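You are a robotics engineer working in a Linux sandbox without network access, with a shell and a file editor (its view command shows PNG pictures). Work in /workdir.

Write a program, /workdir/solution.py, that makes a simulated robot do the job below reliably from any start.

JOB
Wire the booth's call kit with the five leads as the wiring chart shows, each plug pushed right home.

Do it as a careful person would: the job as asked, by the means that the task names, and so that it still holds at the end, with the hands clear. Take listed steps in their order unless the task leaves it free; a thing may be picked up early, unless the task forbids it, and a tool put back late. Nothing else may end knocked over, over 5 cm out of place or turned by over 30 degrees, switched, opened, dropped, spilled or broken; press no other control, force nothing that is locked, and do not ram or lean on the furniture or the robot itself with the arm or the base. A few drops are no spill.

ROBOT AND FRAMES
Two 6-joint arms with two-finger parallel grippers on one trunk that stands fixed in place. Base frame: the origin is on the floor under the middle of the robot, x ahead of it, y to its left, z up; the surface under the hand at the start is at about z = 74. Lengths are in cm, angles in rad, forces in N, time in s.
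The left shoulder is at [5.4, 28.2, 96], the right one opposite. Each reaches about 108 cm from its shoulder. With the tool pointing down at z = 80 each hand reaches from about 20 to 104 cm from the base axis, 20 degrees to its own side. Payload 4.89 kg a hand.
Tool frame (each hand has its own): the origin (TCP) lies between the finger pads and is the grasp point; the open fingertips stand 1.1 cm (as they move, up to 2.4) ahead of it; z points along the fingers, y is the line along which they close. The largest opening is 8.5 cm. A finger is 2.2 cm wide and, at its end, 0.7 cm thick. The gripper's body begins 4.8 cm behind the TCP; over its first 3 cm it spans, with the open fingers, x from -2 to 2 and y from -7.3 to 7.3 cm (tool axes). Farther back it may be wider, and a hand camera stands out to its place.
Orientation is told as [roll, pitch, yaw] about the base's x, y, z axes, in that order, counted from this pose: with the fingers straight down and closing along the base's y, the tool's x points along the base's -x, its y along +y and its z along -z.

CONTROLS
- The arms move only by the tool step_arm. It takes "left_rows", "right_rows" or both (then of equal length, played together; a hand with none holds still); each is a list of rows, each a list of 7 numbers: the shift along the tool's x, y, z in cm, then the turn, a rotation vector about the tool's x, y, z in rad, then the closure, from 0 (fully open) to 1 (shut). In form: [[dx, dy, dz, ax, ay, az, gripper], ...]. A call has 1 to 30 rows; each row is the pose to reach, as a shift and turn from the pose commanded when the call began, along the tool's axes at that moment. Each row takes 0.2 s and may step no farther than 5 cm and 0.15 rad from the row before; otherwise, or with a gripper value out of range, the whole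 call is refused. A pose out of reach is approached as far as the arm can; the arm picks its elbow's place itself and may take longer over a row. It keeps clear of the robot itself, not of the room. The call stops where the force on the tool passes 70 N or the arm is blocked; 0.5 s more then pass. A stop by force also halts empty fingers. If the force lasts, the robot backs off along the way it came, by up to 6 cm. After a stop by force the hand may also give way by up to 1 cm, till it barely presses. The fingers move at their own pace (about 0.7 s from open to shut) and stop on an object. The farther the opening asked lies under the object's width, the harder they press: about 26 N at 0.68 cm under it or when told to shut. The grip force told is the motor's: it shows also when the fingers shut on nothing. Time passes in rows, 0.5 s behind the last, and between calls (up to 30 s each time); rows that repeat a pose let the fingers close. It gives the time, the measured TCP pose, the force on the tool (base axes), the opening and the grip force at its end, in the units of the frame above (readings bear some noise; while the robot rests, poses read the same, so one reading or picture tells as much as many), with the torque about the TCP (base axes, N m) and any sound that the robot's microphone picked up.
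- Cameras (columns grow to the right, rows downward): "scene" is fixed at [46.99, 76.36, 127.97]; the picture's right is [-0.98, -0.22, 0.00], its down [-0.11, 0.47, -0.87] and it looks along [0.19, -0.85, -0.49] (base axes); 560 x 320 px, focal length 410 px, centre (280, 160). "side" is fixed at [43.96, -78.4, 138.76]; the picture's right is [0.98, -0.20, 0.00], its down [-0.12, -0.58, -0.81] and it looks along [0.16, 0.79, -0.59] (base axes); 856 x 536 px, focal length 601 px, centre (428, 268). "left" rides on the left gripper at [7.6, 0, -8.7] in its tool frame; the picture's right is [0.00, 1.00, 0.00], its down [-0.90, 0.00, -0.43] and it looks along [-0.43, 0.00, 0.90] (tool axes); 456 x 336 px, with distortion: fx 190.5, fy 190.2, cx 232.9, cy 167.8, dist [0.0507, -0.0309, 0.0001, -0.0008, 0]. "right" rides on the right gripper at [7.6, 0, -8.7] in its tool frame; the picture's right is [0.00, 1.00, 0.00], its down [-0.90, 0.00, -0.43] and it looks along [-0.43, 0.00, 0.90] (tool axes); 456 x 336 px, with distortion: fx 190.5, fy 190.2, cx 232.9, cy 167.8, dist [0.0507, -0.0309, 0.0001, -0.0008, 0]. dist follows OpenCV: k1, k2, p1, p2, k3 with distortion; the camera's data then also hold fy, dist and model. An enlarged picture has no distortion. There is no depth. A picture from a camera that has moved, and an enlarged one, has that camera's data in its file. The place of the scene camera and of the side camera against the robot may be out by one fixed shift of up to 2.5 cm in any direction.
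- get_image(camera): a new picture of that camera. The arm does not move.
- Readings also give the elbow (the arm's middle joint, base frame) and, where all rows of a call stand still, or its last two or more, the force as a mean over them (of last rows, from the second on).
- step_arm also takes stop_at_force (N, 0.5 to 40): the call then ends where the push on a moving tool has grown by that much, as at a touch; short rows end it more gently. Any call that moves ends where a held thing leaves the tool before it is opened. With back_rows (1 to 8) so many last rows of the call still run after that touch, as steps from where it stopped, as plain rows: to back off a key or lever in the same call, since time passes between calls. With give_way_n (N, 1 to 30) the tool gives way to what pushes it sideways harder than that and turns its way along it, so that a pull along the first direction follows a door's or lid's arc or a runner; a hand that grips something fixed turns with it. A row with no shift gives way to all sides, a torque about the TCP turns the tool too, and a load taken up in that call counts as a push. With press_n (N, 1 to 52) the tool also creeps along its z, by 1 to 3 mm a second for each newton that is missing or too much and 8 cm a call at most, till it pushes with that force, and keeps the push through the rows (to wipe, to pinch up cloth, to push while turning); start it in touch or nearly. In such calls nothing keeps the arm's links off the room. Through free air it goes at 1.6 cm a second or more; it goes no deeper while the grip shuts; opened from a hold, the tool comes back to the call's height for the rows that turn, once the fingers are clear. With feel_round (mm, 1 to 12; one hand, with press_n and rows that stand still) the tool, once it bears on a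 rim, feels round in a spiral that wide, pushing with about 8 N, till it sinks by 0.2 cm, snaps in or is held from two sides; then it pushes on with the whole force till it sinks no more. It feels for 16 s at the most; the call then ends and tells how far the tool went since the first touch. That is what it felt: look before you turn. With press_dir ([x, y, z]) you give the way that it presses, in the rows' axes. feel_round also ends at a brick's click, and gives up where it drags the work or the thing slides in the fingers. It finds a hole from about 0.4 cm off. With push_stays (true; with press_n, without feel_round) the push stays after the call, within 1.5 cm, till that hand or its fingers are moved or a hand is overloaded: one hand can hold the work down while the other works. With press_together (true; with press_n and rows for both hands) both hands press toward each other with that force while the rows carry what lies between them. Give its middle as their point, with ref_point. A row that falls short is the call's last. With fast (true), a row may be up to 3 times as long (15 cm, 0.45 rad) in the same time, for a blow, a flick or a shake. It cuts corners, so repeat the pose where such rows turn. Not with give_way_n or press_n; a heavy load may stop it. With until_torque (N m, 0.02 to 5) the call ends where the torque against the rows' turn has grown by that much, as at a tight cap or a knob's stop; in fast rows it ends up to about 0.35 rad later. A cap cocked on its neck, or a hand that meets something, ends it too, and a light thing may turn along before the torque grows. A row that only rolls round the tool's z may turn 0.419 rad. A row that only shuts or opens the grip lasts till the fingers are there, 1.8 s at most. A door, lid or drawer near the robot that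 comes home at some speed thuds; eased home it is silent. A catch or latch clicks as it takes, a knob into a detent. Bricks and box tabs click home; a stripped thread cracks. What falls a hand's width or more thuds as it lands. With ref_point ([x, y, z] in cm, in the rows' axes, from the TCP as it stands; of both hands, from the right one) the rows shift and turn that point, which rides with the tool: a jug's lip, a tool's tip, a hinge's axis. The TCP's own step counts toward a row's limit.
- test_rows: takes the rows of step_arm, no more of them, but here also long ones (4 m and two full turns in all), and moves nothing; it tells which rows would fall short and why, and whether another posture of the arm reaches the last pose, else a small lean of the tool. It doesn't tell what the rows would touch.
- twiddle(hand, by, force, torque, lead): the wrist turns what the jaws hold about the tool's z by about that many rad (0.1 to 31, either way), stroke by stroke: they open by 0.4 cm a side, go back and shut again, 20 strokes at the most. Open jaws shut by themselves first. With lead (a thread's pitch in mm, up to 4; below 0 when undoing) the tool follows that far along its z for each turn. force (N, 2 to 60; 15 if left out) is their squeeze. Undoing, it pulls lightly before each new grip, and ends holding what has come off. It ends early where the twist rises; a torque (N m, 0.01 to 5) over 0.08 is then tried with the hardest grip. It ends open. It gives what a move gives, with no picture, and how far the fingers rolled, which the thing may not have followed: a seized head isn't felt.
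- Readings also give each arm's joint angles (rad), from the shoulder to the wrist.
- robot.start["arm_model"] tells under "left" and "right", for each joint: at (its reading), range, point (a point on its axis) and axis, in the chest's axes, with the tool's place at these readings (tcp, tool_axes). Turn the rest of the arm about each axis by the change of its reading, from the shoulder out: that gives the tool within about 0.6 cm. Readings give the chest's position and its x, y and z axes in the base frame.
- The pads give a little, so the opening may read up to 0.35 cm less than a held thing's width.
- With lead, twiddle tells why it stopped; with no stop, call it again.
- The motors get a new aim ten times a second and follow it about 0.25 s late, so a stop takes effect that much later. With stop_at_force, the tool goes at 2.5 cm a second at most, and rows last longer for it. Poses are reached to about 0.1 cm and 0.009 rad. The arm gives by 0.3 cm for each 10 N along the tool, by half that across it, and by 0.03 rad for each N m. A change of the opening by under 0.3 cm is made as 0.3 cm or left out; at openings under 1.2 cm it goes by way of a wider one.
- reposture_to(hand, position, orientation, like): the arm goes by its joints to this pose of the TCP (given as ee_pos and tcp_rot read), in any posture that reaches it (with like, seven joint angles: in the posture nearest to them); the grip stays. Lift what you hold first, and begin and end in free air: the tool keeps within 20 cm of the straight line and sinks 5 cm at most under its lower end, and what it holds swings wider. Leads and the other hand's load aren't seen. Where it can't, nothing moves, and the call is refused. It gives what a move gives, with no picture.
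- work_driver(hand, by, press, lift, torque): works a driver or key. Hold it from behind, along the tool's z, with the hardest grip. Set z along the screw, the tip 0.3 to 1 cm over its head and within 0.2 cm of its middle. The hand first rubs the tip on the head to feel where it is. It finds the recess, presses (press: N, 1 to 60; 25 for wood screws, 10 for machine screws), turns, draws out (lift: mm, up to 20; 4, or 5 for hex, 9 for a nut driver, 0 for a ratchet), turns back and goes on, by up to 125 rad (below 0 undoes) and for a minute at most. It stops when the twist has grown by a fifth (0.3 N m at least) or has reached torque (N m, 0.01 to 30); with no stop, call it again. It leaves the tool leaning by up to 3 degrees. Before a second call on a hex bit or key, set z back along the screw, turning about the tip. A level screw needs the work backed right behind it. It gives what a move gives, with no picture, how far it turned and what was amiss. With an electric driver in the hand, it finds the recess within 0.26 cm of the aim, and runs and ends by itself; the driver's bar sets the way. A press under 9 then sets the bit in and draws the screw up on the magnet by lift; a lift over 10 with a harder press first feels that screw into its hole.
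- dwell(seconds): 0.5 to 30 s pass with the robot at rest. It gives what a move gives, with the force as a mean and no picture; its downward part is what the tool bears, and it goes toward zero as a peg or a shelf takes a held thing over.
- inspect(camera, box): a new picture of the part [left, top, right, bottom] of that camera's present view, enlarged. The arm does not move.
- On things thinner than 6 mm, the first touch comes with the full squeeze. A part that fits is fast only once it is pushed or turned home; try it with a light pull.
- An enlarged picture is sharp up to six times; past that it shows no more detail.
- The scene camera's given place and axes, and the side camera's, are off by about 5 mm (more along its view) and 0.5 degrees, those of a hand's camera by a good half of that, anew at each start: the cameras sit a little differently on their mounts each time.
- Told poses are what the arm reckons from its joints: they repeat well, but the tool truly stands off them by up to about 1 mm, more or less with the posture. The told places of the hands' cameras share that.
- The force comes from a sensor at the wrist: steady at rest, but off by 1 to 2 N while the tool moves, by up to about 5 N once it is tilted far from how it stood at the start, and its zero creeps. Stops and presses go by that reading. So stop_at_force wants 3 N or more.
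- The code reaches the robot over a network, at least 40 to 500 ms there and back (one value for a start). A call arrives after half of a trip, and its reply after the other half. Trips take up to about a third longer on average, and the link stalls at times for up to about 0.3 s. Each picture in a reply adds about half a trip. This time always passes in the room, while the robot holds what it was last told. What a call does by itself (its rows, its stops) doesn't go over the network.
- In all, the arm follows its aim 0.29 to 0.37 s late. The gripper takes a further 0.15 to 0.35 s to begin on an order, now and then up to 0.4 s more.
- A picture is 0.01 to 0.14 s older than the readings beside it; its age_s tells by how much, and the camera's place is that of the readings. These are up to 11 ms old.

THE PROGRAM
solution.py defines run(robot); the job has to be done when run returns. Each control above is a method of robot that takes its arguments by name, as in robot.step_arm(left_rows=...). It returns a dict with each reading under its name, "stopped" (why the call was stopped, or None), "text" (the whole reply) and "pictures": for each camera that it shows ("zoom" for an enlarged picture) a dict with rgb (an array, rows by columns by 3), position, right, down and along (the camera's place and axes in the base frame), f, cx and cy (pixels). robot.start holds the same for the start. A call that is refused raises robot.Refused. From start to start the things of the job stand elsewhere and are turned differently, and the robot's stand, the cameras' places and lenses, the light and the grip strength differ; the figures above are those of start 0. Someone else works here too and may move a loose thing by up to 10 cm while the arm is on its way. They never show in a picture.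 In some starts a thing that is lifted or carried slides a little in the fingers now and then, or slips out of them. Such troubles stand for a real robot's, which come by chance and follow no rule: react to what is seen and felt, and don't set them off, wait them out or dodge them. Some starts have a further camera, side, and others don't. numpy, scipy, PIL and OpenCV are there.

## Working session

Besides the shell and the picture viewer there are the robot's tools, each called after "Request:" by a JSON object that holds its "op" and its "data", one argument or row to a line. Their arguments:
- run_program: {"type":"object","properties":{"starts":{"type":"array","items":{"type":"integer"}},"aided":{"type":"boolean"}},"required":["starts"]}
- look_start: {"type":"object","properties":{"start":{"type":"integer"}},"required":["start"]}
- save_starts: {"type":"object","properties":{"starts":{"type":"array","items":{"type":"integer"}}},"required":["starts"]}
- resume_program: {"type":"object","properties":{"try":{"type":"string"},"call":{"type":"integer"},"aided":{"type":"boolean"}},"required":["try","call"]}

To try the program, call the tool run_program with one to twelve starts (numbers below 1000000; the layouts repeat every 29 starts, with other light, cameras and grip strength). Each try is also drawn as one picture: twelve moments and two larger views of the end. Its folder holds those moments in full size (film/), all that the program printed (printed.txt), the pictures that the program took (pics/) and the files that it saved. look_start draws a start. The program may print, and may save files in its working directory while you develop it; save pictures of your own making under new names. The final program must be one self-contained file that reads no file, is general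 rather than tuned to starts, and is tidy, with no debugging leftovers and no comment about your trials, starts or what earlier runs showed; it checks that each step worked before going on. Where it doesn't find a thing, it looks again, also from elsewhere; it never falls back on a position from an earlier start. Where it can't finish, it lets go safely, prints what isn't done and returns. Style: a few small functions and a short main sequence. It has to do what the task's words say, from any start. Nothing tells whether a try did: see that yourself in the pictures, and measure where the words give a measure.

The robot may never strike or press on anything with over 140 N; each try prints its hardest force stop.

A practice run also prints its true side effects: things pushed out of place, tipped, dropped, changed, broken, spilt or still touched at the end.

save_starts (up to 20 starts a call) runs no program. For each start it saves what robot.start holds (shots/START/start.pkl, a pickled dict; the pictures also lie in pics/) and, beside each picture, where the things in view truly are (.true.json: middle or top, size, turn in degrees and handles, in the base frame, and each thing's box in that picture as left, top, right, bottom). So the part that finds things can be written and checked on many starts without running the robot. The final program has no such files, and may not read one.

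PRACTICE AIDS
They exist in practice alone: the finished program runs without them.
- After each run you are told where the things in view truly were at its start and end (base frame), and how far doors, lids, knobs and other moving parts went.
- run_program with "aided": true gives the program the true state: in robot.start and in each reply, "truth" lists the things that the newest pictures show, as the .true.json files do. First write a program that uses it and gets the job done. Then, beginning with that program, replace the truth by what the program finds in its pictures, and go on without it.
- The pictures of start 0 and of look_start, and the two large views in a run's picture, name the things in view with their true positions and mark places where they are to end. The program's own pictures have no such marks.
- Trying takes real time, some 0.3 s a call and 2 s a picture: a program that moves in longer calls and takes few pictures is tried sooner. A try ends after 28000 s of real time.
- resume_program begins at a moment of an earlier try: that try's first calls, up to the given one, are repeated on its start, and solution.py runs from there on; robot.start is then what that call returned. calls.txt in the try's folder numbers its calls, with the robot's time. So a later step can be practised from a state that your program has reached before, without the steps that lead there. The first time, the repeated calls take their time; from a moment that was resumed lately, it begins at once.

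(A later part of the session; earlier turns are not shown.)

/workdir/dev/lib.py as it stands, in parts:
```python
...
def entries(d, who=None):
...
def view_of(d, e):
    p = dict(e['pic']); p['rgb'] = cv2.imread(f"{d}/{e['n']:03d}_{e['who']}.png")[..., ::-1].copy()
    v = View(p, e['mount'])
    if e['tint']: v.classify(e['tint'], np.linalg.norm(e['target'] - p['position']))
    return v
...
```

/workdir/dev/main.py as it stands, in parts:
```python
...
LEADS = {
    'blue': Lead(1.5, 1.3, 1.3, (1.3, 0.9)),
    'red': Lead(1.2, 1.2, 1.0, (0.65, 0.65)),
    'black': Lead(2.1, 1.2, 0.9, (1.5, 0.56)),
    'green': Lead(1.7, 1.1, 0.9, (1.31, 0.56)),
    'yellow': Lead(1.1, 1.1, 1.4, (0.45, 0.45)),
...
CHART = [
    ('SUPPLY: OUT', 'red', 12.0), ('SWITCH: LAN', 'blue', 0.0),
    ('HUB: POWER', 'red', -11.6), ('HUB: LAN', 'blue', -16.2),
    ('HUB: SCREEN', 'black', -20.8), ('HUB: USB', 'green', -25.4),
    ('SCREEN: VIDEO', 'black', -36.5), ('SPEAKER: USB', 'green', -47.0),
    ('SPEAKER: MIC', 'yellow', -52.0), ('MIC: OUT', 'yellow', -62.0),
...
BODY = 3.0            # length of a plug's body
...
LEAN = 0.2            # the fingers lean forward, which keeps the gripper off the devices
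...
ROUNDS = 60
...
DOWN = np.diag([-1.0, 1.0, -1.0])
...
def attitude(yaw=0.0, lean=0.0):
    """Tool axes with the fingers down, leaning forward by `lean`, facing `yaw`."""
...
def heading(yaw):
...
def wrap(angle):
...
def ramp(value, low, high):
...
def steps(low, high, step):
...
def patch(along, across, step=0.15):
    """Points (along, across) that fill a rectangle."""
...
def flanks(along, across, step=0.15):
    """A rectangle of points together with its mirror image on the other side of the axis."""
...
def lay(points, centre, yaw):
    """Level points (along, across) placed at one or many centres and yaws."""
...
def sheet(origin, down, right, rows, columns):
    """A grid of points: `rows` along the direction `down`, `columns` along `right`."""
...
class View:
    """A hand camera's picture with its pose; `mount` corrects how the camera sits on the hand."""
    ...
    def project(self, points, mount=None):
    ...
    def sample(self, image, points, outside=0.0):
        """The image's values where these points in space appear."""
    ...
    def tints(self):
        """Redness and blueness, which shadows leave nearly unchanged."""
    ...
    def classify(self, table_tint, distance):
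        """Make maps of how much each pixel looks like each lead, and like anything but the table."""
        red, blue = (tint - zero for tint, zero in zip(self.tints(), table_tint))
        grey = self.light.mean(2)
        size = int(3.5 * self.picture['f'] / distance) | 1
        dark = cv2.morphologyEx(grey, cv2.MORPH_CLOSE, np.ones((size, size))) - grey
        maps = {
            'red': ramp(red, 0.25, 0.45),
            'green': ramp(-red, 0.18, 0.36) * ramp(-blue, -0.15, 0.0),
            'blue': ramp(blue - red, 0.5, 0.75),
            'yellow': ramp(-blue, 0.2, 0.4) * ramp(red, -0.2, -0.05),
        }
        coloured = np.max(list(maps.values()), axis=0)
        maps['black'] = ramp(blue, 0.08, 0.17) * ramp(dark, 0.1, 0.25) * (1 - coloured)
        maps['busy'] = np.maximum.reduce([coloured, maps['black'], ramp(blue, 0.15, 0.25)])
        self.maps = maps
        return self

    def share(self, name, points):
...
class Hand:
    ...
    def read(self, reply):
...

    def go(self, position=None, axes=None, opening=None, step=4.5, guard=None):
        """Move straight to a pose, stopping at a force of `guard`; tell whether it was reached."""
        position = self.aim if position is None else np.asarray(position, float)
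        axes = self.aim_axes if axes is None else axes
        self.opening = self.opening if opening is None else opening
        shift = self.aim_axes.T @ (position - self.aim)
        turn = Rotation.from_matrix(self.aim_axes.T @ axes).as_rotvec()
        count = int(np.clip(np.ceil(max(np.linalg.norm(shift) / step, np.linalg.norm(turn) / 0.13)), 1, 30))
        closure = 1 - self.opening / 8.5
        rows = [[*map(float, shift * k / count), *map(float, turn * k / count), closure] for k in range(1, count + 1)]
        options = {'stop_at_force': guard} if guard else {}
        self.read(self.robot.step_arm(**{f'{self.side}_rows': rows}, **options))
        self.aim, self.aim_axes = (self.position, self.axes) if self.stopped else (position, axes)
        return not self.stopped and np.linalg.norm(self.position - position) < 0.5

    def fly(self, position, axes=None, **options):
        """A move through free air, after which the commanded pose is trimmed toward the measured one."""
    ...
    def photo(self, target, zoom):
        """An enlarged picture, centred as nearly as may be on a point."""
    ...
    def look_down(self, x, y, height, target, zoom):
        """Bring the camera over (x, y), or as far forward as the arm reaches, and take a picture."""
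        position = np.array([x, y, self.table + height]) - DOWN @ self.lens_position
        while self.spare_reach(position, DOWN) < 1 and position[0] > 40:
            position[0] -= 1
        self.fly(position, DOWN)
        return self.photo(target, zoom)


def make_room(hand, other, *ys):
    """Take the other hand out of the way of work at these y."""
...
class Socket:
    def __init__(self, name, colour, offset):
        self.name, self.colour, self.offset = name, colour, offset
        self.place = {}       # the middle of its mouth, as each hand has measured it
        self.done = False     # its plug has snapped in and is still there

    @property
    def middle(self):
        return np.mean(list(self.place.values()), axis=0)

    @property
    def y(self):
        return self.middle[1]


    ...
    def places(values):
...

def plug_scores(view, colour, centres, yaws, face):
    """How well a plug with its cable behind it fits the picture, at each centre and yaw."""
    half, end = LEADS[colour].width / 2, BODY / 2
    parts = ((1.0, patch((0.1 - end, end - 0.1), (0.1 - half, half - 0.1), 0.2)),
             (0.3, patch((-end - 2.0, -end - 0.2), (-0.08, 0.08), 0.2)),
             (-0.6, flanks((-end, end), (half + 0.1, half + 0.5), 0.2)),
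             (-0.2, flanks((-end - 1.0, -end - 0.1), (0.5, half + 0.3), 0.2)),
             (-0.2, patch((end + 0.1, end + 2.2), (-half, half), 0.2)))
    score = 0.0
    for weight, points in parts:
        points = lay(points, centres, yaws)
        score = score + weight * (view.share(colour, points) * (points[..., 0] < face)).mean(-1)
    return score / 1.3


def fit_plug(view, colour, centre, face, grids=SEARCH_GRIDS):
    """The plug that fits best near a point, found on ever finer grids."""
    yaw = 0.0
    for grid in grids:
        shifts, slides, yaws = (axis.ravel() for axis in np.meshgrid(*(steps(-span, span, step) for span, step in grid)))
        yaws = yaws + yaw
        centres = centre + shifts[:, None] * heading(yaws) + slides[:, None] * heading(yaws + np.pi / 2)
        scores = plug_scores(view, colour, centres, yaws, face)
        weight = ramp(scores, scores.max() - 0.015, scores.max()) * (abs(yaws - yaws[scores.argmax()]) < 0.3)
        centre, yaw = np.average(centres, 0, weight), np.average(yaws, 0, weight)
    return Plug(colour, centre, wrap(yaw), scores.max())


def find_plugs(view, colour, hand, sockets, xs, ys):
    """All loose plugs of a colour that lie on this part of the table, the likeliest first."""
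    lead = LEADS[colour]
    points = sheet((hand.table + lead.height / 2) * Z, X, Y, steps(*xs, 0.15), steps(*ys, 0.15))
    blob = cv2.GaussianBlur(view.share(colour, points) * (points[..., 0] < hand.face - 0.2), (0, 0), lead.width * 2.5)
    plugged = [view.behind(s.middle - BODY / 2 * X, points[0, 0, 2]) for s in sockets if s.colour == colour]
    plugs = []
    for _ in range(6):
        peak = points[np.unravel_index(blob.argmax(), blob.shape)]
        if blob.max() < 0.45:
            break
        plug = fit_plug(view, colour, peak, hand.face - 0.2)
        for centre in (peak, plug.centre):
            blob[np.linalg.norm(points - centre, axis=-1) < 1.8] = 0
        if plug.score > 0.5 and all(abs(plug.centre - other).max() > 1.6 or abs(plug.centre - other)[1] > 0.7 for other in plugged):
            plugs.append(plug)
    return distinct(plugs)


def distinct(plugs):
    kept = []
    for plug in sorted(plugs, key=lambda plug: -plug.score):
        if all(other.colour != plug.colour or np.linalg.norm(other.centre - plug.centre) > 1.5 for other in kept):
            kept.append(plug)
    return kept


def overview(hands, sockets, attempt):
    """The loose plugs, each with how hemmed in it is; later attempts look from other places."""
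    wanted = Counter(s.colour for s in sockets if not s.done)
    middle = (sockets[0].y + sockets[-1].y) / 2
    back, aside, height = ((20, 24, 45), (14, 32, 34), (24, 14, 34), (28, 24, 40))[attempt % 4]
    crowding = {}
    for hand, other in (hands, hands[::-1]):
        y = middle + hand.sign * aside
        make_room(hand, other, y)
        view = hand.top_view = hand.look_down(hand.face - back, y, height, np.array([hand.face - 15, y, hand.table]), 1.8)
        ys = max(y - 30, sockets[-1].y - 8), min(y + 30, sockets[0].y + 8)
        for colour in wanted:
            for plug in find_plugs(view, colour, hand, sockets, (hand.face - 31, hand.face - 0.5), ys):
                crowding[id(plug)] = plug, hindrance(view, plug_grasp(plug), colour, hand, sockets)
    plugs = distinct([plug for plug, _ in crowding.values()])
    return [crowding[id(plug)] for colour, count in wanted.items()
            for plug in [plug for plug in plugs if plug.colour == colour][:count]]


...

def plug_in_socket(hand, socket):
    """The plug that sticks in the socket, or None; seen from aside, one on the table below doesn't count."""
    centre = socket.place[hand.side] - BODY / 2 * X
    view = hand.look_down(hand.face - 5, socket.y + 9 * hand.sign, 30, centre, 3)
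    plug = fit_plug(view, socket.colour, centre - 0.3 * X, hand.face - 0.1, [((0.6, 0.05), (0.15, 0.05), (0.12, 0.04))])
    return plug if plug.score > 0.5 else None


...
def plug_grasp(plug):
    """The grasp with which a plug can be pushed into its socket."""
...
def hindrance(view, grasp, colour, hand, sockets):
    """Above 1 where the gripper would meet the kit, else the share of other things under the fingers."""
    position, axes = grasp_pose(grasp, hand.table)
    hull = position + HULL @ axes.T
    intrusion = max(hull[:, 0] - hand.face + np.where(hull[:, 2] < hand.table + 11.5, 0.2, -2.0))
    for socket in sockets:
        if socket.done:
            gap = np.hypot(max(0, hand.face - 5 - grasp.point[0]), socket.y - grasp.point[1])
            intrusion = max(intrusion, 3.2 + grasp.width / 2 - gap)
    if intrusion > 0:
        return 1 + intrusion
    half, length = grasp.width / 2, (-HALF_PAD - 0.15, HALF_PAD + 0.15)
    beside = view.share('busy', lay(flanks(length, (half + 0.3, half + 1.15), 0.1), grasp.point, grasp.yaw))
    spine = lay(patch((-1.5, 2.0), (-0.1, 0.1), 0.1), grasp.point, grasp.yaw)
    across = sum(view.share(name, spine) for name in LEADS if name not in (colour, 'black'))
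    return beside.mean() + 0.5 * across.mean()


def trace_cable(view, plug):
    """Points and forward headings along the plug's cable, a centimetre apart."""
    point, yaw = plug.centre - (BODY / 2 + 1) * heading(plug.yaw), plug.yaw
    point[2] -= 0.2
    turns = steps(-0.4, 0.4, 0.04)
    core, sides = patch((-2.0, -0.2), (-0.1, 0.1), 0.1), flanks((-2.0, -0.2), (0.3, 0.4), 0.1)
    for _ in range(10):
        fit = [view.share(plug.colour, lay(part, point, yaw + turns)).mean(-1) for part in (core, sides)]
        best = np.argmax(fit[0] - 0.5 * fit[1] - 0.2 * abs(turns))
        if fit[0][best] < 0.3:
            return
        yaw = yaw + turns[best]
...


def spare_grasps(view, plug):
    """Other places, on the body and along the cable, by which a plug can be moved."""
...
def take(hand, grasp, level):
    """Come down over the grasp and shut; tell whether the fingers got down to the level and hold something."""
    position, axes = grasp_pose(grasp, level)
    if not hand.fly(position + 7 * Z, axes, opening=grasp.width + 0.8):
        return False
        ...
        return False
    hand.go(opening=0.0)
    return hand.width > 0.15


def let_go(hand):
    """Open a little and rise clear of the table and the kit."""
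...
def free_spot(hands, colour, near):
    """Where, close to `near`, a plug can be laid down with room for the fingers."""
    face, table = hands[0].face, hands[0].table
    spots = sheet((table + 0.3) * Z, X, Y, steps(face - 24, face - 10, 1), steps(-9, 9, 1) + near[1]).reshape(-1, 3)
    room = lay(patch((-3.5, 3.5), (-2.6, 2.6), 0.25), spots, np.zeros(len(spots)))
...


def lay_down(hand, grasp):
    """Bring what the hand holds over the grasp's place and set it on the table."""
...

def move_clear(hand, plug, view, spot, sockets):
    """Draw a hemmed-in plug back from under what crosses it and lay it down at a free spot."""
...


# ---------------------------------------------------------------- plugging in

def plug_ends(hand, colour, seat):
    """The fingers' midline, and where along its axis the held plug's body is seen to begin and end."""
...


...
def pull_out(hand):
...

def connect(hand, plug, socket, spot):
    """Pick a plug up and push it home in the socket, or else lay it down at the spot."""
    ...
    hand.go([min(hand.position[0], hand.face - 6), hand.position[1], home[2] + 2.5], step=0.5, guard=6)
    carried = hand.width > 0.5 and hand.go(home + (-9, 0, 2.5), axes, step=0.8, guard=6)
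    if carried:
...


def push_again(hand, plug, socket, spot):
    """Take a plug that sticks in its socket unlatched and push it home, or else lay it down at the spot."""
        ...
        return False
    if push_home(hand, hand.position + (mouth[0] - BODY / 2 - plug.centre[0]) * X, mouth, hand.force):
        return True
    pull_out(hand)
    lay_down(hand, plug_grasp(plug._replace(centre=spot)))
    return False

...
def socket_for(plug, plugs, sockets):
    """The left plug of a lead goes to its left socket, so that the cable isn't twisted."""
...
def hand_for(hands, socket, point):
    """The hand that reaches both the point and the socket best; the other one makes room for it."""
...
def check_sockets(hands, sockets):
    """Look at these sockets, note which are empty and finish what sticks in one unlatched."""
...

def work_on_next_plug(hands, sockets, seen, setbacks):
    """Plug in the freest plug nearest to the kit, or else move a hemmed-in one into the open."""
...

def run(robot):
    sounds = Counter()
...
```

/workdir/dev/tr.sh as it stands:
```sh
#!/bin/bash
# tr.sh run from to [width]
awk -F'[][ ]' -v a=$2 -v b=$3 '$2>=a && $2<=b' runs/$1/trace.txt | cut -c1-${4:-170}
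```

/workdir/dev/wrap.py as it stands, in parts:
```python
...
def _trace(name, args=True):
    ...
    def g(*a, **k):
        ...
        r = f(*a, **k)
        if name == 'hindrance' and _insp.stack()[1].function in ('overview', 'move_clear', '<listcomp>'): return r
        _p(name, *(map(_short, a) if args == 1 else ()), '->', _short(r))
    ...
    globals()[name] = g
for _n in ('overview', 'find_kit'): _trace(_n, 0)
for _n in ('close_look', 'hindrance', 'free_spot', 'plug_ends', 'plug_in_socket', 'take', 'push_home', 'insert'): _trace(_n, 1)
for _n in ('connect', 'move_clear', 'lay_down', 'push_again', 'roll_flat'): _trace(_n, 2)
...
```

```bash
cd /workdir && grep -E "overview|close_look|move_clear|hindr" runs/011_start5/trace.txt | cut -c1-220 | sed -n '1,2p;24,32p'; grep -E "overview|close_look|move_clear|hindr" runs/011_start9/trace.txt | cut -c1-220 | sed -n '1p;28,34p'; dev/tr.sh 011_start3 272 330 | grep -v "insert\|push_home"; f(){ ls runs/$1/*$2* | sed -n "$3p"; }; python dev/mont.py v/m.png 3 0.95 runs/011_start3/069_* runs/011_start3/077_* runs/011_start6/069_* runs/011_start7/085_* runs/011_start8/076_* $(f 011_start8 plug_in 15)
```

```text
[62 61s] overview -> [[red(53.50,31.75,14;0.93) 0.000] [red(55.72,22.41,13;0.90) 0.000] [blue(52.39,8.57,-5;0.92) 0.003] [blue(51.60,-1.08,-7;0.91) 0.051] [black(64.45,2.29,22;0.83) 1.170] [green(60.06,-24.43,0;0.97) 0.0
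[64 66s] close_look right green(60.06,-24.43,0;0.97)  -> [green(60.00,-24.35,1;0.99) #28]
[271 430s] overview -> [[blue(44.80,-2.70,-53;0.94) 0.002] [black(64.57,2.42,23;0.78) 1.601] [yellow(45.42,-28.64,-11;0.96) 0.000] [yellow(50.98,-12.32,2;0.89) 0.003]]
[273 433s] close_look right yellow(50.98,-12.32,2;0.89)  -> [yellow(50.96,-12.36,0;0.97) #61]
[273 433s] hindrance #61 G(50.7,-12.4,0,l0.2,w1.1) yellow right  -> 0.105
[273 433s] > move_clear right yellow(50.96,-12.36,0;0.97) #61 [44.47 -9.36 74.27] 
[282 455s] move_clear -> None
[289 463s] overview -> [[blue(44.80,-2.72,-53;0.93) 0.001] [black(64.50,2.33,23;0.80) 1.696] [yellow(45.45,-28.43,-22;0.95) 0.000] [yellow(44.28,-9.37,2;0.93) 0.000]]
[291 466s] close_look right yellow(45.45,-28.43,-22;0.95)  -> [yellow(45.49,-28.39,-22;0.97) #64]
[291 466s] hindrance #64 G(45.2,-28.3,-22,l0.2,w1.1) yellow right  -> 0.000
[314 508s] overview -> [[blue(44.83,-2.72,-53;0.94) 0.001] [black(64.39,2.29,22;0.80) 1.731] [yellow(45.36,-11.05,86;0.96) 0.000]]
[61 59s] overview -> [[red(74.01,21.83,-20;0.93) 0.000] [red(74.91,31.66,-21;0.60) 1.669] [blue(71.00,8.03,-3;0.94) 0.004] [blue(71.29,17.66,-1;0.89) 0.000] [black(72.30,-0.04,6;0.78) 0.000] [black(74.07,-9.46,12;0.76) 0
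[298 436s] overview -> [[red(74.80,11.65,-1;0.79) 4.012]]
[300 438s] close_look left red(74.80,11.65,-1;0.79)  -> [None #73]
[304 441s] overview -> [[red(74.79,11.62,-1;0.80) 3.985]]
[306 443s] close_look left red(74.79,11.62,-1;0.80)  -> [None #76]
[310 446s] overview -> [[red(74.79,11.61,-1;0.78) 3.979]]
[312 448s] close_look left red(74.79,11.61,-1;0.78)  -> [None #79]
[316 452s] overview -> [[red(74.79,11.61,-1;0.79) 3.980]]
[274 484s] overview -> [[blue(59.50,12.98,-1;0.86) 0.098] [black(62.94,8.70,19;0.57) 1.253]]
[277 489s] close_look right black(62.94,8.70,19;0.57)  -> [black(62.27,8.47,22;0.72) #69]
[277 489s] hindrance #69 G(62.0,8.4,22,l0.2,w2.1) black right  -> 0.197
[277 489s] free_spot [left right] black [59.49  7.34 74.58] -> [56.46  6.34 74.28]
[277 489s] > move_clear right black(62.27,8.47,22;0.72) #69 [56.46  6.34 74.28] 
[282 499s] take right G(58.1,6.8,22,l0.0,w0.4) 73.978 -> True
[284 507s] > lay_down right G(52.0,6.3,0,l0.0,w0.4)
[286 512s] lay_down -> None
[286 512s] move_clear -> None
[294 525s] overview -> [[blue(59.80,13.17,11;0.86) 0.026] [black(57.17,7.65,18;0.74) 0.000]]
[296 528s] close_look left blue(59.80,13.17,11;0.86)  -> [blue(59.89,13.20,11;0.93) #72]
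[296 528s] hindrance #72 G(59.6,13.1,11,l0.2,w1.5) blue left  -> 0.024
[296 528s] free_spot [left right] blue [59.46 18.96 77.98] -> [59.46 18.96 74.28]
[296 528s] > connect left blue(59.89,13.20,11;0.93) SWITCH: LAN [59.46 18.96 74.28]
[301 538s] take left G(59.6,13.1,11,l0.2,w1.5) 73.980 -> True
[304 544s]    truth 73 blue plug [ 0.04  0.06 -0.02] 0.0 91 [79.8, 81.1]
[304 544s] plug_ends left blue [-0.38 -0.    2.09] -> [0.050 [-1.66  4.  ]]
[310 559s] connect -> True
[315 566s] plug_in_socket left SWITCH: LAN -> blue(69.90,18.93,-1;0.94)
[319 571s] overview -> [[black(60.51,12.43,27;0.67) 0.072]]
[322 578s] close_look right black(60.51,12.43,27;0.67)  -> [black(60.11,12.15,27;0.81) #77]
[322 578s] hindrance #77 G(59.8,12.0,27,l0.2,w2.1) black right  -> 0.146
[322 578s] free_spot [left right] black [57.44 10.77 74.58] -> [49.46 15.77 74.28]
[322 578s] > move_clear right black(60.11,12.15,27;0.81) #77 [49.46 15.77 74.28] 
[327 589s] take right G(56.1,10.1,27,l0.0,w0.4) 73.978 -> True
[329 596s] > lay_down right G(45.0,15.8,0,l0.0,w0.4)
```

View /workdir/v/m.png

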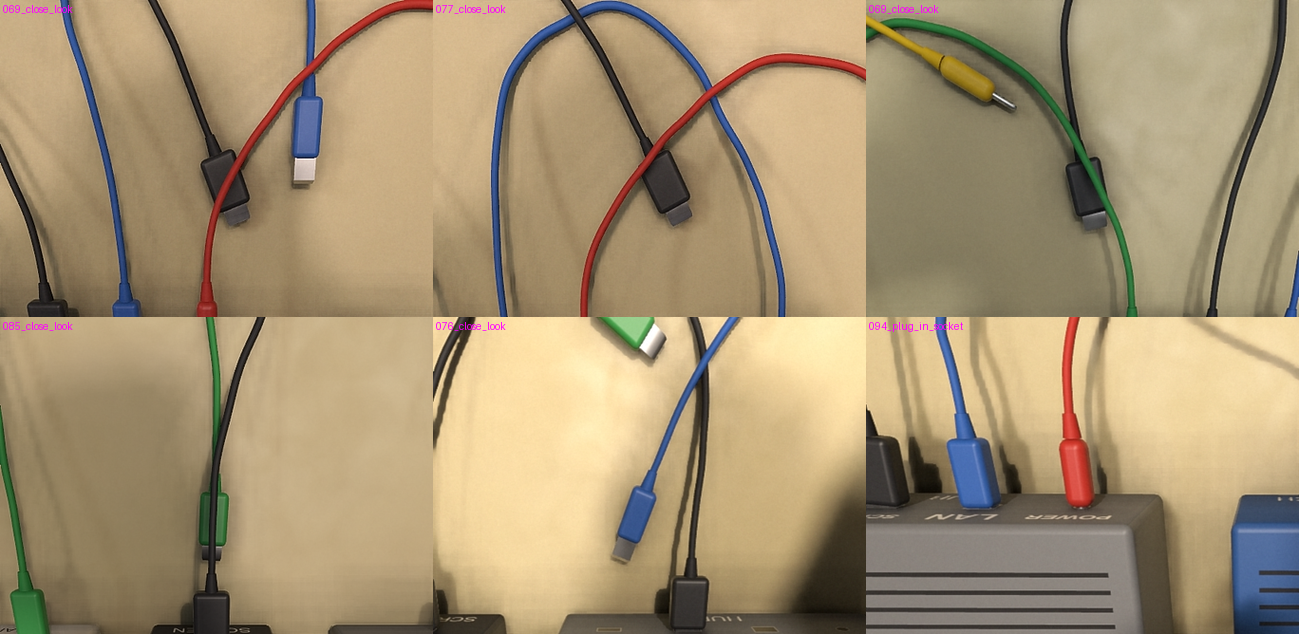

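```bash
cd /workdir && cp dev/main.py dev/main_v2.py && python - <<'E'
s=open('dev/main.py').read()
def sub(a, b, new):
    global s
    i = s.index(a); j = s.index(b, i) if b else len(s)
    s = s[:i] + new + s[j:]
def rep(a, b):
    global s
    assert s.count(a) == 1, (a, s.count(a))
    s = s.replace(a, b)
rep("""        maps['busy'] = np.maximum.reduce([coloured, maps['black'], ramp(blue, 0.15, 0.25)])
""", """        maps['busy'] = np.maximum.reduce([coloured, maps['black'], ramp(blue, 0.15, 0.25)])
        maps['surely black'] = maps['black'] * (1 - cv2.dilate(coloured, np.ones((7, 7))))
""")
rep("""        position = np.array([x, y, self.table + height]) - DOWN @ self.lens_position
""", """        position = np.array([x, y, self.table + height]) - DOWN @ self.lens_position
        position[0] = min(position[0], self.face - 2.5)
""")
rep("""Bring the camera over (x, y), or as far forward as the arm reaches, and take a picture.""", """Bring the camera over (x, y), or as far forward as the kit and the arm's reach allow, and take a picture.""")
sub("def plug_scores(", "def fit_plug(", '''def plug_scores(view, colour, centres, yaws, face):
    """How well a plug with its cable fits the picture at each centre and yaw; past `face` it may be hidden."""
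    def cover(points, hidden=0.0):
        points = lay(points, centres, yaws)
        return np.where(points[..., 0] < face, view.share(colour, points), hidden).mean(-1)

    half, end = LEADS[colour].width / 2, BODY / 2
    cable = cover(patch((-end - 2.0, -end - 0.2), (-0.08, 0.08), 0.2))
    body = cover(patch((0.1 - end, end - 0.1), (0.1 - half, half - 0.1), 0.2), 0.65 * cable[:, None])
    beside = cover(flanks((-end, end), (half + 0.1, half + 0.5), 0.2))
    behind = cover(flanks((-end - 1.0, -end - 0.1), (0.5, half + 0.3), 0.2))
    ahead = cover(patch((end + 0.1, end + 2.2), (-half, half), 0.2))
    return (body + 0.3 * cable - 0.6 * beside - 0.2 * behind - 0.2 * ahead) / 1.3


''')
sub("def find_plugs(", "def distinct(", '''def find_plugs(view, colour, hand, sockets, xs, ys):
    """All loose plugs of a colour that lie on this part of the table, the likeliest first."""
    lead, face = LEADS[colour], hand.face - 0.5
    level = hand.table + lead.height / 2
    points = sheet(level * Z, X, Y, steps(xs[0], min(xs[1], face), 0.15), steps(*ys, 0.15))
    blob = cv2.GaussianBlur(view.share(colour, points), (0, 0), lead.width * 2.5)
    blob[points[..., 0] > face - 0.3] *= 2
    plugged = [view.behind(s.middle - BODY / 2 * X, level) for s in sockets if s.colour == colour and s.done]
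    plugs = []
    while blob.max() > 0.45 and len(plugs) < 8:
        peak = points[np.unravel_index(blob.argmax(), blob.shape)]
        plugs.append(fit_plug(view, colour, peak, face))
        for centre in (peak, plugs[-1].centre):
            blob[np.linalg.norm(points - centre, axis=-1) < 1.8] = 0
    return distinct(plug for plug in plugs if plug.score > 0.5
                    and not any(np.all(abs(plug.centre - other) < (3.0, 1.2, 1.0)) for other in plugged))


''')
sub("def overview(", "def plug_in_socket(", '''def overview(hands, sockets, attempt, mirages):
    """The loose plugs, but for those that a close look didn't bear out; later attempts look from other places."""
    wanted = Counter(s.colour for s in sockets if not s.done)
    middle = (sockets[0].y + sockets[-1].y) / 2
    back, aside, height = ((20, 24, 45), (14, 32, 34), (24, 14, 34), (28, 24, 40))[attempt % 4]
    plugs = []
    for hand, other in (hands, hands[::-1]):
        y = middle + hand.sign * aside
        make_room(hand, other, y)
        hand.top_view = hand.look_down(hand.face - back, y, height, np.array([hand.face - 15, y, hand.table]), 1.8)
        ys = max(y - 30, sockets[-1].y - 8), min(y + 30, sockets[0].y + 8)
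        for colour in wanted:
            plugs += find_plugs(hand.top_view, colour, hand, sockets, (hand.face - 31, hand.face), ys)
    plugs = [plug for plug in distinct(plugs) if not any(same_plug(plug, other) for other in mirages)]
    return [plug for colour, count in wanted.items() for plug in [p for p in plugs if p.colour == colour][:count]]


def close_look(hand, plug, sockets):
    """The plug seen again from above it, or None, and that picture."""
    x, y, _ = plug.centre
    view = hand.look_down(x - 2, y, 30, plug.centre - 3 * heading(plug.yaw), 2.3)
    seen = find_plugs(view, plug.colour, hand, sockets, (x - 4, x + 4), (y - 4, y + 4))
    return min(seen, key=lambda other: np.linalg.norm(other.centre - plug.centre), default=None), view


''')
rep("""def distinct(plugs):
    kept = []
    for plug in sorted(plugs, key=lambda plug: -plug.score):
        if all(other.colour != plug.colour or np.linalg.norm(other.centre - plug.centre) > 1.5 for other in kept):
""", """def same_plug(plug, other):
    return plug.colour == other.colour and np.linalg.norm(plug.centre - other.centre) < 2.0


def distinct(plugs):
    kept = []
    for plug in sorted(plugs, key=lambda plug: -plug.score):
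        if not any(same_plug(plug, other) for other in kept):
""")
rep("hand.look_down(hand.face - 5, socket.y + 9 * hand.sign, 30, centre, 3)", "hand.look_down(hand.face, socket.y + 9 * hand.sign, 30, centre, 3)")
sub("    spine = lay(patch((-1.5, 2.0)", "def trace_cable(", '''    between = lay(patch((-1.5, 1.6), (-half - 0.3, half + 0.3), 0.1), grasp.point, grasp.yaw)
    foreign = ['surely black' if name == 'black' else name for name in LEADS if name != colour]
    return beside.mean() + 0.5 * sum(view.share(name, between).mean() for name in foreign)


''')
rep("opening=grasp.width + 0.8):", "opening=grasp.width + 0.9):")
rep("steps(face - 24, face - 10, 1)", "steps(face - 22, face - 12, 1)")
sub("def move_clear(", "# ---------------------------------------------------------------- plugging in", '''def move_clear(hand, plug, view, spot, sockets, attempt):
    """Draw a plug back from under what crosses it and lay it down at the spot; later attempts grip elsewhere."""
    options = []
    for grasp in spare_grasps(view, plug):
        turned = grasp if abs(grasp.yaw) < 2.0 else grasp._replace(yaw=wrap(grasp.yaw + np.pi))
        reach = np.linalg.norm(grasp.point - plug.centre)
        cost = hindrance(view, turned, plug.colour, hand, sockets) + 0.004 * abs(reach - 3 * (attempt % 4))
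        options.append((cost, reach, grasp, turned))
    cost, reach, grasp, turned = min(options, key=lambda option: option[0])
    if cost > 1 or not take(hand, turned, hand.table):
        return
    gripped = hand.position
    hand.go(gripped - (reach + 3) * heading(grasp.yaw) + 1.5 * Z, step=0.5, guard=6)
    if np.linalg.norm(hand.position - gripped) > 2:
        hand.go(hand.position + 4.5 * Z, step=0.5, guard=6)
        yaw = np.clip(turned.yaw - grasp.yaw, -1.6, 1.6)
        lay_down(hand, turned._replace(point=spot - reach * heading(yaw - turned.yaw + grasp.yaw), yaw=yaw))


''')
sub("def plug_ends(", "def connect(", '''def midline(hand, point):
    """How far to the left of a point between the fingers the camera sees the fingers' plane of symmetry."""
    view = hand.photo(point, 4)
    points = sheet(point, -hand.axes[:, 0], hand.axes[:, 1], steps(-2, 1, 0.05), steps(-2.5, 2.5, 0.02))
    edges = np.clip(np.diff(view.sample(view.light.mean(2), points)), -0.05, 0.05)
    mirror = sum(np.convolve(row, -row, 'same') for row in edges)
    return (mirror[85:166].argmax() - 40) * 0.01


def push_home(hand, home, mouth):
    """Push the held plug at the socket ever harder, rocking it if it jams; tell whether it snapped in."""
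    hand.sounds['snap'], rest = 0, hand.force[0]
    hand.go([home[0] - 0.2, *hand.aim[1:]], step=0.12, guard=8)
    line, push = np.array([home[0], *hand.aim[1:]]), hand.aim[0] - home[0] + 0.15
    rocks, rock = iter((0.05, -0.05, 0.1, -0.1)), 0.0
    while not hand.sounds['snap'] and hand.holding and hand.position[0] < home[0] + 0.6:
        if rest - hand.force[0] < 19 and push < 1.5:
            push += 0.2
        elif hand.position[0] < home[0] - 0.55 or (rock := next(rocks, None)) is None:
            break
        axes = attitude(0, LEAN + rock)
        hand.go(mouth + axes @ attitude(0, LEAN).T @ (line - mouth) + push * X, axes, step=0.2)
        if hand.stopped:
            break
    hand.go([hand.position[0] - 0.05, *hand.aim[1:]], step=0.3)
    return hand.sounds['snap'] > 0


def draw_back(hand, distance):
    hand.go(hand.position - distance * X, attitude(0, LEAN), step=0.3, guard=25)


def insert(hand, home, mouth, nose):
    """Offer the plug to the socket, then a little beside it, until it snaps in."""
    axes, ready = attitude(0, LEAN), home - (nose + 0.8) * X
    if not hand.go(ready, axes, step=0.5, guard=8) and hand.stopped:
        return False
    for left, up in ((0, 0), (0, 0.2), (0, -0.2), (0.18, 0), (-0.18, 0), (0, 0.4), (0, -0.4)):
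        hand.fly(ready + (0, left, up), axes, step=0.6)
        if push_home(hand, home, mouth):
            return True
        draw_back(hand, hand.position[0] - ready[0])
        if hand.stopped or not hand.holding:
            break
    return False


''')
sub("    carried = hand.width > 0.5", "def push_again(", '''    if hand.holding and hand.go(home + (-lead.nose - 5, 0, 2.5), axes, step=0.8, guard=6):
        home[1] -= midline(hand, hand.position + hand.axes @ seat)
        if insert(hand, home, mouth, lead.nose):
            return True
        draw_back(hand, 2.0)
    if hand.holding:
        lay_down(hand, plug_grasp(plug._replace(centre=spot, yaw=0.0)))
    return False


''')
rep("""    if push_home(hand, hand.position + (mouth[0] - BODY / 2 - plug.centre[0]) * X, mouth, hand.force):
        return True
    pull_out(hand)
""", """    if push_home(hand, hand.position + (mouth[0] - BODY / 2 - plug.centre[0]) * X, mouth):
        return True
    draw_back(hand, 3.0)
""")
rep("""    def go(self, position=None""", """    @property
    def holding(self):
        return self.opening == 0 and self.width > 0.15

    def go(self, position=None""")
rep("""    hand.go(opening=0.0)
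    return hand.width > 0.15
""", """    hand.go(opening=0.0)
    return hand.holding
""")
sub("def work_on_next_plug(", "def run(", '''def choose(hands, sockets, plugs, setbacks):
    """The plug to deal with next, its socket, and whether it only has to be moved out of the way."""
    def in_the_way(plug):
        socket = socket_for(plug, plugs, sockets)
        return [other for other in plugs if other is not plug
                and abs(other.centre[1] - socket.y) < 4.5 and other.centre[0] > socket.middle[0] - 10]

    def cost(plug):
        hemmed = min(hindrance(hand.top_view, plug_grasp(plug), plug.colour, hand, sockets) for hand in hands) > 0.04
        return 30 * bool(in_the_way(plug)) + 15 * hemmed + 8 * setbacks[plug.colour] - plug.centre[0]

    plug = min(plugs, key=cost)
    blockers = [other for other in in_the_way(plug) if setbacks[other.colour] < 3]
    plug = blockers[0] if blockers else plug
    return plug, socket_for(plug, plugs, sockets), bool(blockers)


def work_on(hands, sockets, plug, socket, blocking, attempt):
    """Plug a plug in, or first move it into the open; tell whether it was there at all."""
    hand = hand_for(hands, socket, plug.centre)
    plug, view = close_look(hand, plug, sockets)
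    if plug is None:
        return False
    hemmed = hindrance(view, plug_grasp(plug), plug.colour, hand, sockets) > 0.03 + 0.02 * max(0, attempt - 1)
    if hemmed or blocking or abs(plug.yaw) > 1.9:
        near = plug.centre - 3 * heading(plug.yaw)
        near[1] = np.clip(near[1], socket.y - 6, socket.y + 6)
        move_clear(hand, plug, view, free_spot(hands, plug.colour, near), sockets, attempt)
        let_go(hand)
    else:
        socket.done = connect(hand, plug, socket, free_spot(hands, plug.colour, socket.middle - 12 * X))
        let_go(hand)
        check_sockets(hands, [socket])
    return True


def wire(hands, sockets, sounds):
    """Deal with one loose plug after another; look at all sockets after a pop, when in doubt and at the end."""
    setbacks, mirages, misses = Counter(), [], 0
    for _ in range(ROUNDS):
        plugs = overview(hands, sockets, misses, mirages)
        if plugs:
            plug, socket, blocking = choose(hands, sockets, plugs, setbacks)
            if work_on(hands, sockets, plug, socket, blocking, setbacks[plug.colour]):
                mirages, misses = [], 0
            else:
                mirages.append(plug)
            setbacks[plug.colour] = 0 if socket.done else setbacks[plug.colour] + 1
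        else:
            misses += 1
        if sounds.pop('pop', 0) or misses == 2 or all(s.done for s in sockets):
            check_sockets(hands, sockets)
        if all(s.done for s in sockets) or misses > 4:
            return


''')
open('dev/main.py','w').write(s)
w=open('dev/wrap.py').read()
w=w.replace("'plug_ends'","'midline'").replace("for _n in ('overview', 'find_kit')","for _n in ('overview', 'find_kit', 'choose')").replace("('overview', 'move_clear', '<listcomp>')","('overview', 'move_clear', '<listcomp>', '<genexpr>')").replace("'free_spot', ","")
open('dev/wrap.py','w').write(w)
E
cat > dev/t12.py <<'E'
from lib import *
import re
# replay the finder on logged top views against the truth
def scene(d, e):
    txt = open(d + '/trace.txt').read()
    ysw = round((float(re.search(r'survey left .*\[(\S+)', txt)[1]) - 24) / 5) * 5 + 24
    socks = [Socket(*c) for c in CHART]
    for s in socks:
        s.place['left'] = np.array([e['face'], ysw + s.offset, e['table'] + 4])
    last = [t for x in entries(d) if x['n'] <= e['n'] and x['n'] > e['n'] - 2 for t in x['truth'] or []]
    for s in socks: s.done = any('plug' in t['name'] and t['centre'][2] > 77 and abs(t['centre'][1] - s.y) < .5 for t in last)
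    return socks, NS(face=e['face'], table=e['table'])
if __name__ == '__main__':
  for d in sys.argv[2:]:
    for k, e in enumerate(entries(d, ['overview'])):
        if k // 2 % int(sys.argv[1]) or k > 34: continue
        v = view_of(d, e); socks, h = scene(d, e); y = e['pic']['position'][1]; out = []
        ys = max(y - 30, socks[-1].y - 8), min(y + 30, socks[0].y + 8); t0 = time.time()
        for c in {s.colour for s in socks if not s.done}:
            found = find_plugs(v, c, h, socks, (h.face - 31, h.face), ys)
            T = [t for t in e['truth'] if t['name'] == c + ' plug' and t['centre'][2] < 76]
            for p in found:
                if not any(np.linalg.norm(t['centre'] - p.centre) < 1.3 and abs(wrap(np.radians(t['yaw'] + 90) - p.yaw)) < .3 for t in T):
                    out.append(f'FALSE {c}{p.centre[:2] - (h.face, 0)} {np.degrees(p.yaw):.0f} {p.score:.2f}')
            for t in T:
                u = v.project(np.array([t['centre']]))[0]
                if 15 < u[0] < 440 and 10 < u[1] < 324 and ys[0] + 1 < t['centre'][1] < ys[1] - 1 and not any(np.linalg.norm(t['centre'] - p.centre) < 1.3 for p in found):
                    out.append(f"MISS {c}{np.array(t['centre'][:2]) - (h.face, 0)}")
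        if out: print(d[-7:], e['n'], *out, f'{time.time() - t0:.1f}s')
E
time python dev/t12.py 3 runs/011_start{5,9,7,3}
```

```text
_start5 26 FALSE black[-0.46  2.28] 14 0.71 MISS black[-2.47  2.1 ] 2.4s
_start5 27 FALSE yellow[-26.7  -19.64] -173 0.56 2.9s
_start5 41 FALSE black[-0.49  2.29] 13 0.71 MISS black[-2.47  2.1 ] 2.3s
_start5 42 FALSE yellow[-22.9  -15.13] -170 0.60 2.8s
_start5 56 FALSE black[-0.45  2.32] 14 0.71 MISS black[-2.47  2.1 ] 1.4s
_start5 57 FALSE yellow[-20.08 -12.5 ] -178 0.58 2.1s
_start5 67 FALSE black[-0.44  2.32] 13 0.71 MISS black[-2.47  2.1 ] 1.1s
_start5 68 FALSE yellow[-20.1  -34.75] -51 0.58 FALSE yellow[ -4.92 -39.21] -178 0.57 2.2s
_start5 80 FALSE black[-0.49  2.29] 13 0.71 MISS black[-2.47  2.1 ] 0.5s
_start5 89 FALSE black[-0.46  2.31] 13 0.71 MISS black[-2.47  2.1 ] 0.5s
_start9 27 FALSE yellow[-10.91 -29.43] 158 0.54 2.8s
_start9 42 FALSE yellow[-10.78 -29.46] 156 0.54 1.8s
_start9 57 FALSE yellow[ -4.56 -28.39] -178 0.55 FALSE yellow[-12.81 -26.46] -26 0.54 1.8s
_start7 27 FALSE black[ 0.53 -6.86] 0 0.63 1.5s
_start7 28 FALSE yellow[ -2.2  -42.36] -14 0.67 FALSE yellow[ -6.26 -51.25] 170 0.57 FALSE yellow[ -6.59 -41.08] 162 0.55 FALSE yellow[ -9.78 -40.42] 166 0.54 3.0s
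_start7 43 FALSE yellow[ -2.21 -42.37] -14 0.67 FALSE yellow[ -5.47 -51.45] 170 0.57 FALSE yellow[-10.38 -40.49] 170 0.56 FALSE yellow[ -6.47 -41.16] 163 0.55 1.7s
_start7 58 FALSE yellow[ -2.7  -42.21] -14 0.61 FALSE yellow[ -7.65 -51.11] 172 0.55 FALSE yellow[ -5.35 -51.49] 172 0.55 FALSE yellow[ -9.48 -40.51] 167 0.55 2.2s
_start7 71 FALSE yellow[ -4.03 -52.04] 170 0.59 FALSE yellow[-11.99 -43.96] 175 0.57 FALSE yellow[ -8.22 -52.21] -180 0.56 2.0s
_start3 28 FALSE yellow[-19.89 -31.35] -176 0.58 FALSE yellow[-29.03 -41.93] 171 0.56 FALSE yellow[-17.81 -40.92] -170 0.55 2.2s
_start3 42 MISS black[-10.06   8.  ] FALSE red[-9.98  8.03] -26 0.64 1.5s
_start3 43 FALSE yellow[-28.97 -41.9 ] 172 0.59 FALSE yellow[-23.15 -42.13] -163 0.56 FALSE yellow[-17.86 -40.89] -171 0.55 FALSE yellow[-25.77 -42.39] -169 0.55 2.7s
_start3 58 FALSE yellow[-23.46 -42.22] -163 0.56 FALSE yellow[-29.12 -41.93] 171 0.56 FALSE yellow[-17.66 -40.87] -171 0.55 1.7s
real	1m1.378s
user	0m59.414s
sys	0m3.443s
```

```bash
cd /workdir && cat > dev/t13.py <<'E'
from lib import *
S = {}
for d in sorted(glob.glob(sys.argv[1])):
    for e in entries(d, ['overview', 'close_look', 'plug_in_socket']):
        if e['n'] % 2 and e['who'] == 'plug_in_socket': continue
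        p = dict(e['pic']); p['rgb'] = cv2.imread(f"{d}/{e['n']:03d}_{e['who']}.png")[..., ::-1].copy(); v = View(p, e['mount'])
        r, b = (t - z for t, z in zip(v.tints(), e['tint']))
        for t in e['truth'] or []:
            if 'plug' in t['name']:
                p = np.array([t['centre']], float); u = v.project(p)[0]
                if 15 < u[0] < 440 and 15 < u[1] < 320 and p[0, 0] < e['face'] - 1.2:
                    pts = lay(patch((-0.8, 0.8), (-0.2, 0.2)), p[0], np.radians(np.array(t['yaw'] + 90)))
                    S.setdefault((t['name'][:4], e['who'][:5]), []).append([np.median(v.sample(x, pts)) for x in (r, b)])
for k in sorted(S): print(k, len(S[k]), *np.percentile(S[k], [2, 10, 50, 90, 98], axis=0).T)
E
python dev/t13.py 'runs/01[01]_*'
```

```text
('blac', 'close') 150 [-0.09 -0.08 -0.08 -0.05 -0.04] [0.22 0.23 0.25 0.26 0.26]
('blac', 'overv') 461 [-0.09 -0.08 -0.07 -0.05 -0.04] [0.22 0.24 0.26 0.27 0.27]
('blac', 'plug_') 34 [-0.08 -0.08 -0.06 -0.05 -0.04] [0.22 0.23 0.25 0.26 0.27]
('blue', 'close') 150 [-0.49 -0.48 -0.44 -0.32 -0.25] [0.59 0.65 0.75 0.76 0.76]
('blue', 'overv') 458 [-0.57 -0.56 -0.52 -0.38 -0.35] [0.65 0.69 0.78 0.8  0.81]
('blue', 'plug_') 31 [-0.5  -0.5  -0.44 -0.38 -0.34] [0.66 0.69 0.74 0.76 0.78]
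('gree', 'close') 103 [-0.86 -0.84 -0.83 -0.56 -0.45] [-0.34 -0.33 -0.32 -0.18 -0.09]
('gree', 'overv') 606 [-0.96 -0.95 -0.87 -0.72 -0.6 ] [-0.42 -0.4  -0.37 -0.29 -0.21]
('gree', 'plug_') 28 [-0.88 -0.8  -0.72 -0.64 -0.59] [-0.38 -0.34 -0.29 -0.24 -0.2 ]
('red ', 'close') 139 [0.63 0.69 0.75 0.93 0.95] [0.12 0.16 0.17 0.18 0.18]
('red ', 'overv') 380 [0.66 0.79 0.95 0.98 1.02] [0.08 0.11 0.14 0.16 0.18]
('red ', 'plug_') 28 [0.69 0.71 0.79 0.98 1.02] [0.1  0.13 0.17 0.18 0.19]
('yell', 'close') 36 [0.04 0.07 0.12 0.12 0.13] [-0.89 -0.82 -0.71 -0.59 -0.5 ]
('yell', 'overv') 413 [0.08 0.12 0.13 0.14 0.15] [-1.11 -1.09 -1.04 -0.72 -0.62]
('yell', 'plug_') 19 [0.1  0.1  0.12 0.12 0.12] [-1.15 -1.13 -0.79 -0.73 -0.7 ]
```

```bash
cd /workdir && cat > dev/ed.py <<'E'
class Ed:
    def __init__(s, path='dev/main.py'): s.path = path; s.s = open(path).read()
    def sub(s, a, b, new):
        i = s.s.index(a); j = s.s.index(b, i) if b else len(s.s)
        s.s = s.s[:i] + new + s.s[j:]
    def rep(s, a, b):
        assert s.s.count(a) == 1, (a, s.s.count(a))
        s.s = s.s.replace(a, b)
    def save(s): open(s.path, 'w').write(s.s)
E
python - <<'E'
import sys; sys.path.insert(0,'dev')
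from ed import Ed
e=Ed()
e.sub("        maps = {\n            'red'", "        maps['black'] =", """        strength = {'red': red / 0.8, 'green': -red / 0.7 * ramp(-blue, -0.15, 0.0),
                    'blue': (blue - red - 0.2) / 0.8, 'yellow': -blue / 0.8 * ramp(red, -0.2, -0.05)}
        maps = {name: ramp(value, 0.4, 0.7) for name, value in strength.items()}
        coloured = ramp(np.max(list(strength.values()), axis=0), 0.28, 0.52)
""")
e.rep("""    body = cover(patch((0.1 - end, end - 0.1), (0.1 - half, half - 0.1), 0.2), 0.65 * cable[:, None])
""", "")
e.rep("""    ahead = cover(patch((end + 0.1, end + 2.2), (-half, half), 0.2))
""", """    ahead = cover(patch((end + 0.1, end + 2.2), (-half, half), 0.2))
    body = cover(patch((0.1 - end, end - 0.1), (0.1 - half, half - 0.1), 0.2), 0.65 * (cable - behind)[:, None])
""")
e.save()
E
time python dev/t12.py 3 runs/011_start{5,9,7,3}
```

```text
_start5 68 MISS black[ 0.6 -7. ] 2.0s
_start5 81 MISS black[ 0.6 -7. ] 0.7s
_start7 28 FALSE yellow[ -6.64 -51.3 ] 172 0.53 1.8s
_start7 43 FALSE yellow[ -4.1 -51.8] 172 0.56 1.1s
_start3 28 FALSE yellow[-19.92 -31.3 ] 7 0.51 1.7s
_start3 42 FALSE red[-10.05   8.01] -27 0.60 MISS black[-10.06   8.  ] 1.7s
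real	0m48.823s
user	0m48.425s
sys	0m1.952s
```

```bash
cd /workdir && cat dev/main.py dev/wrap.py > solution.py; python -c "import ast;ast.parse(open('solution.py').read())"
```

```text
(no output)
```

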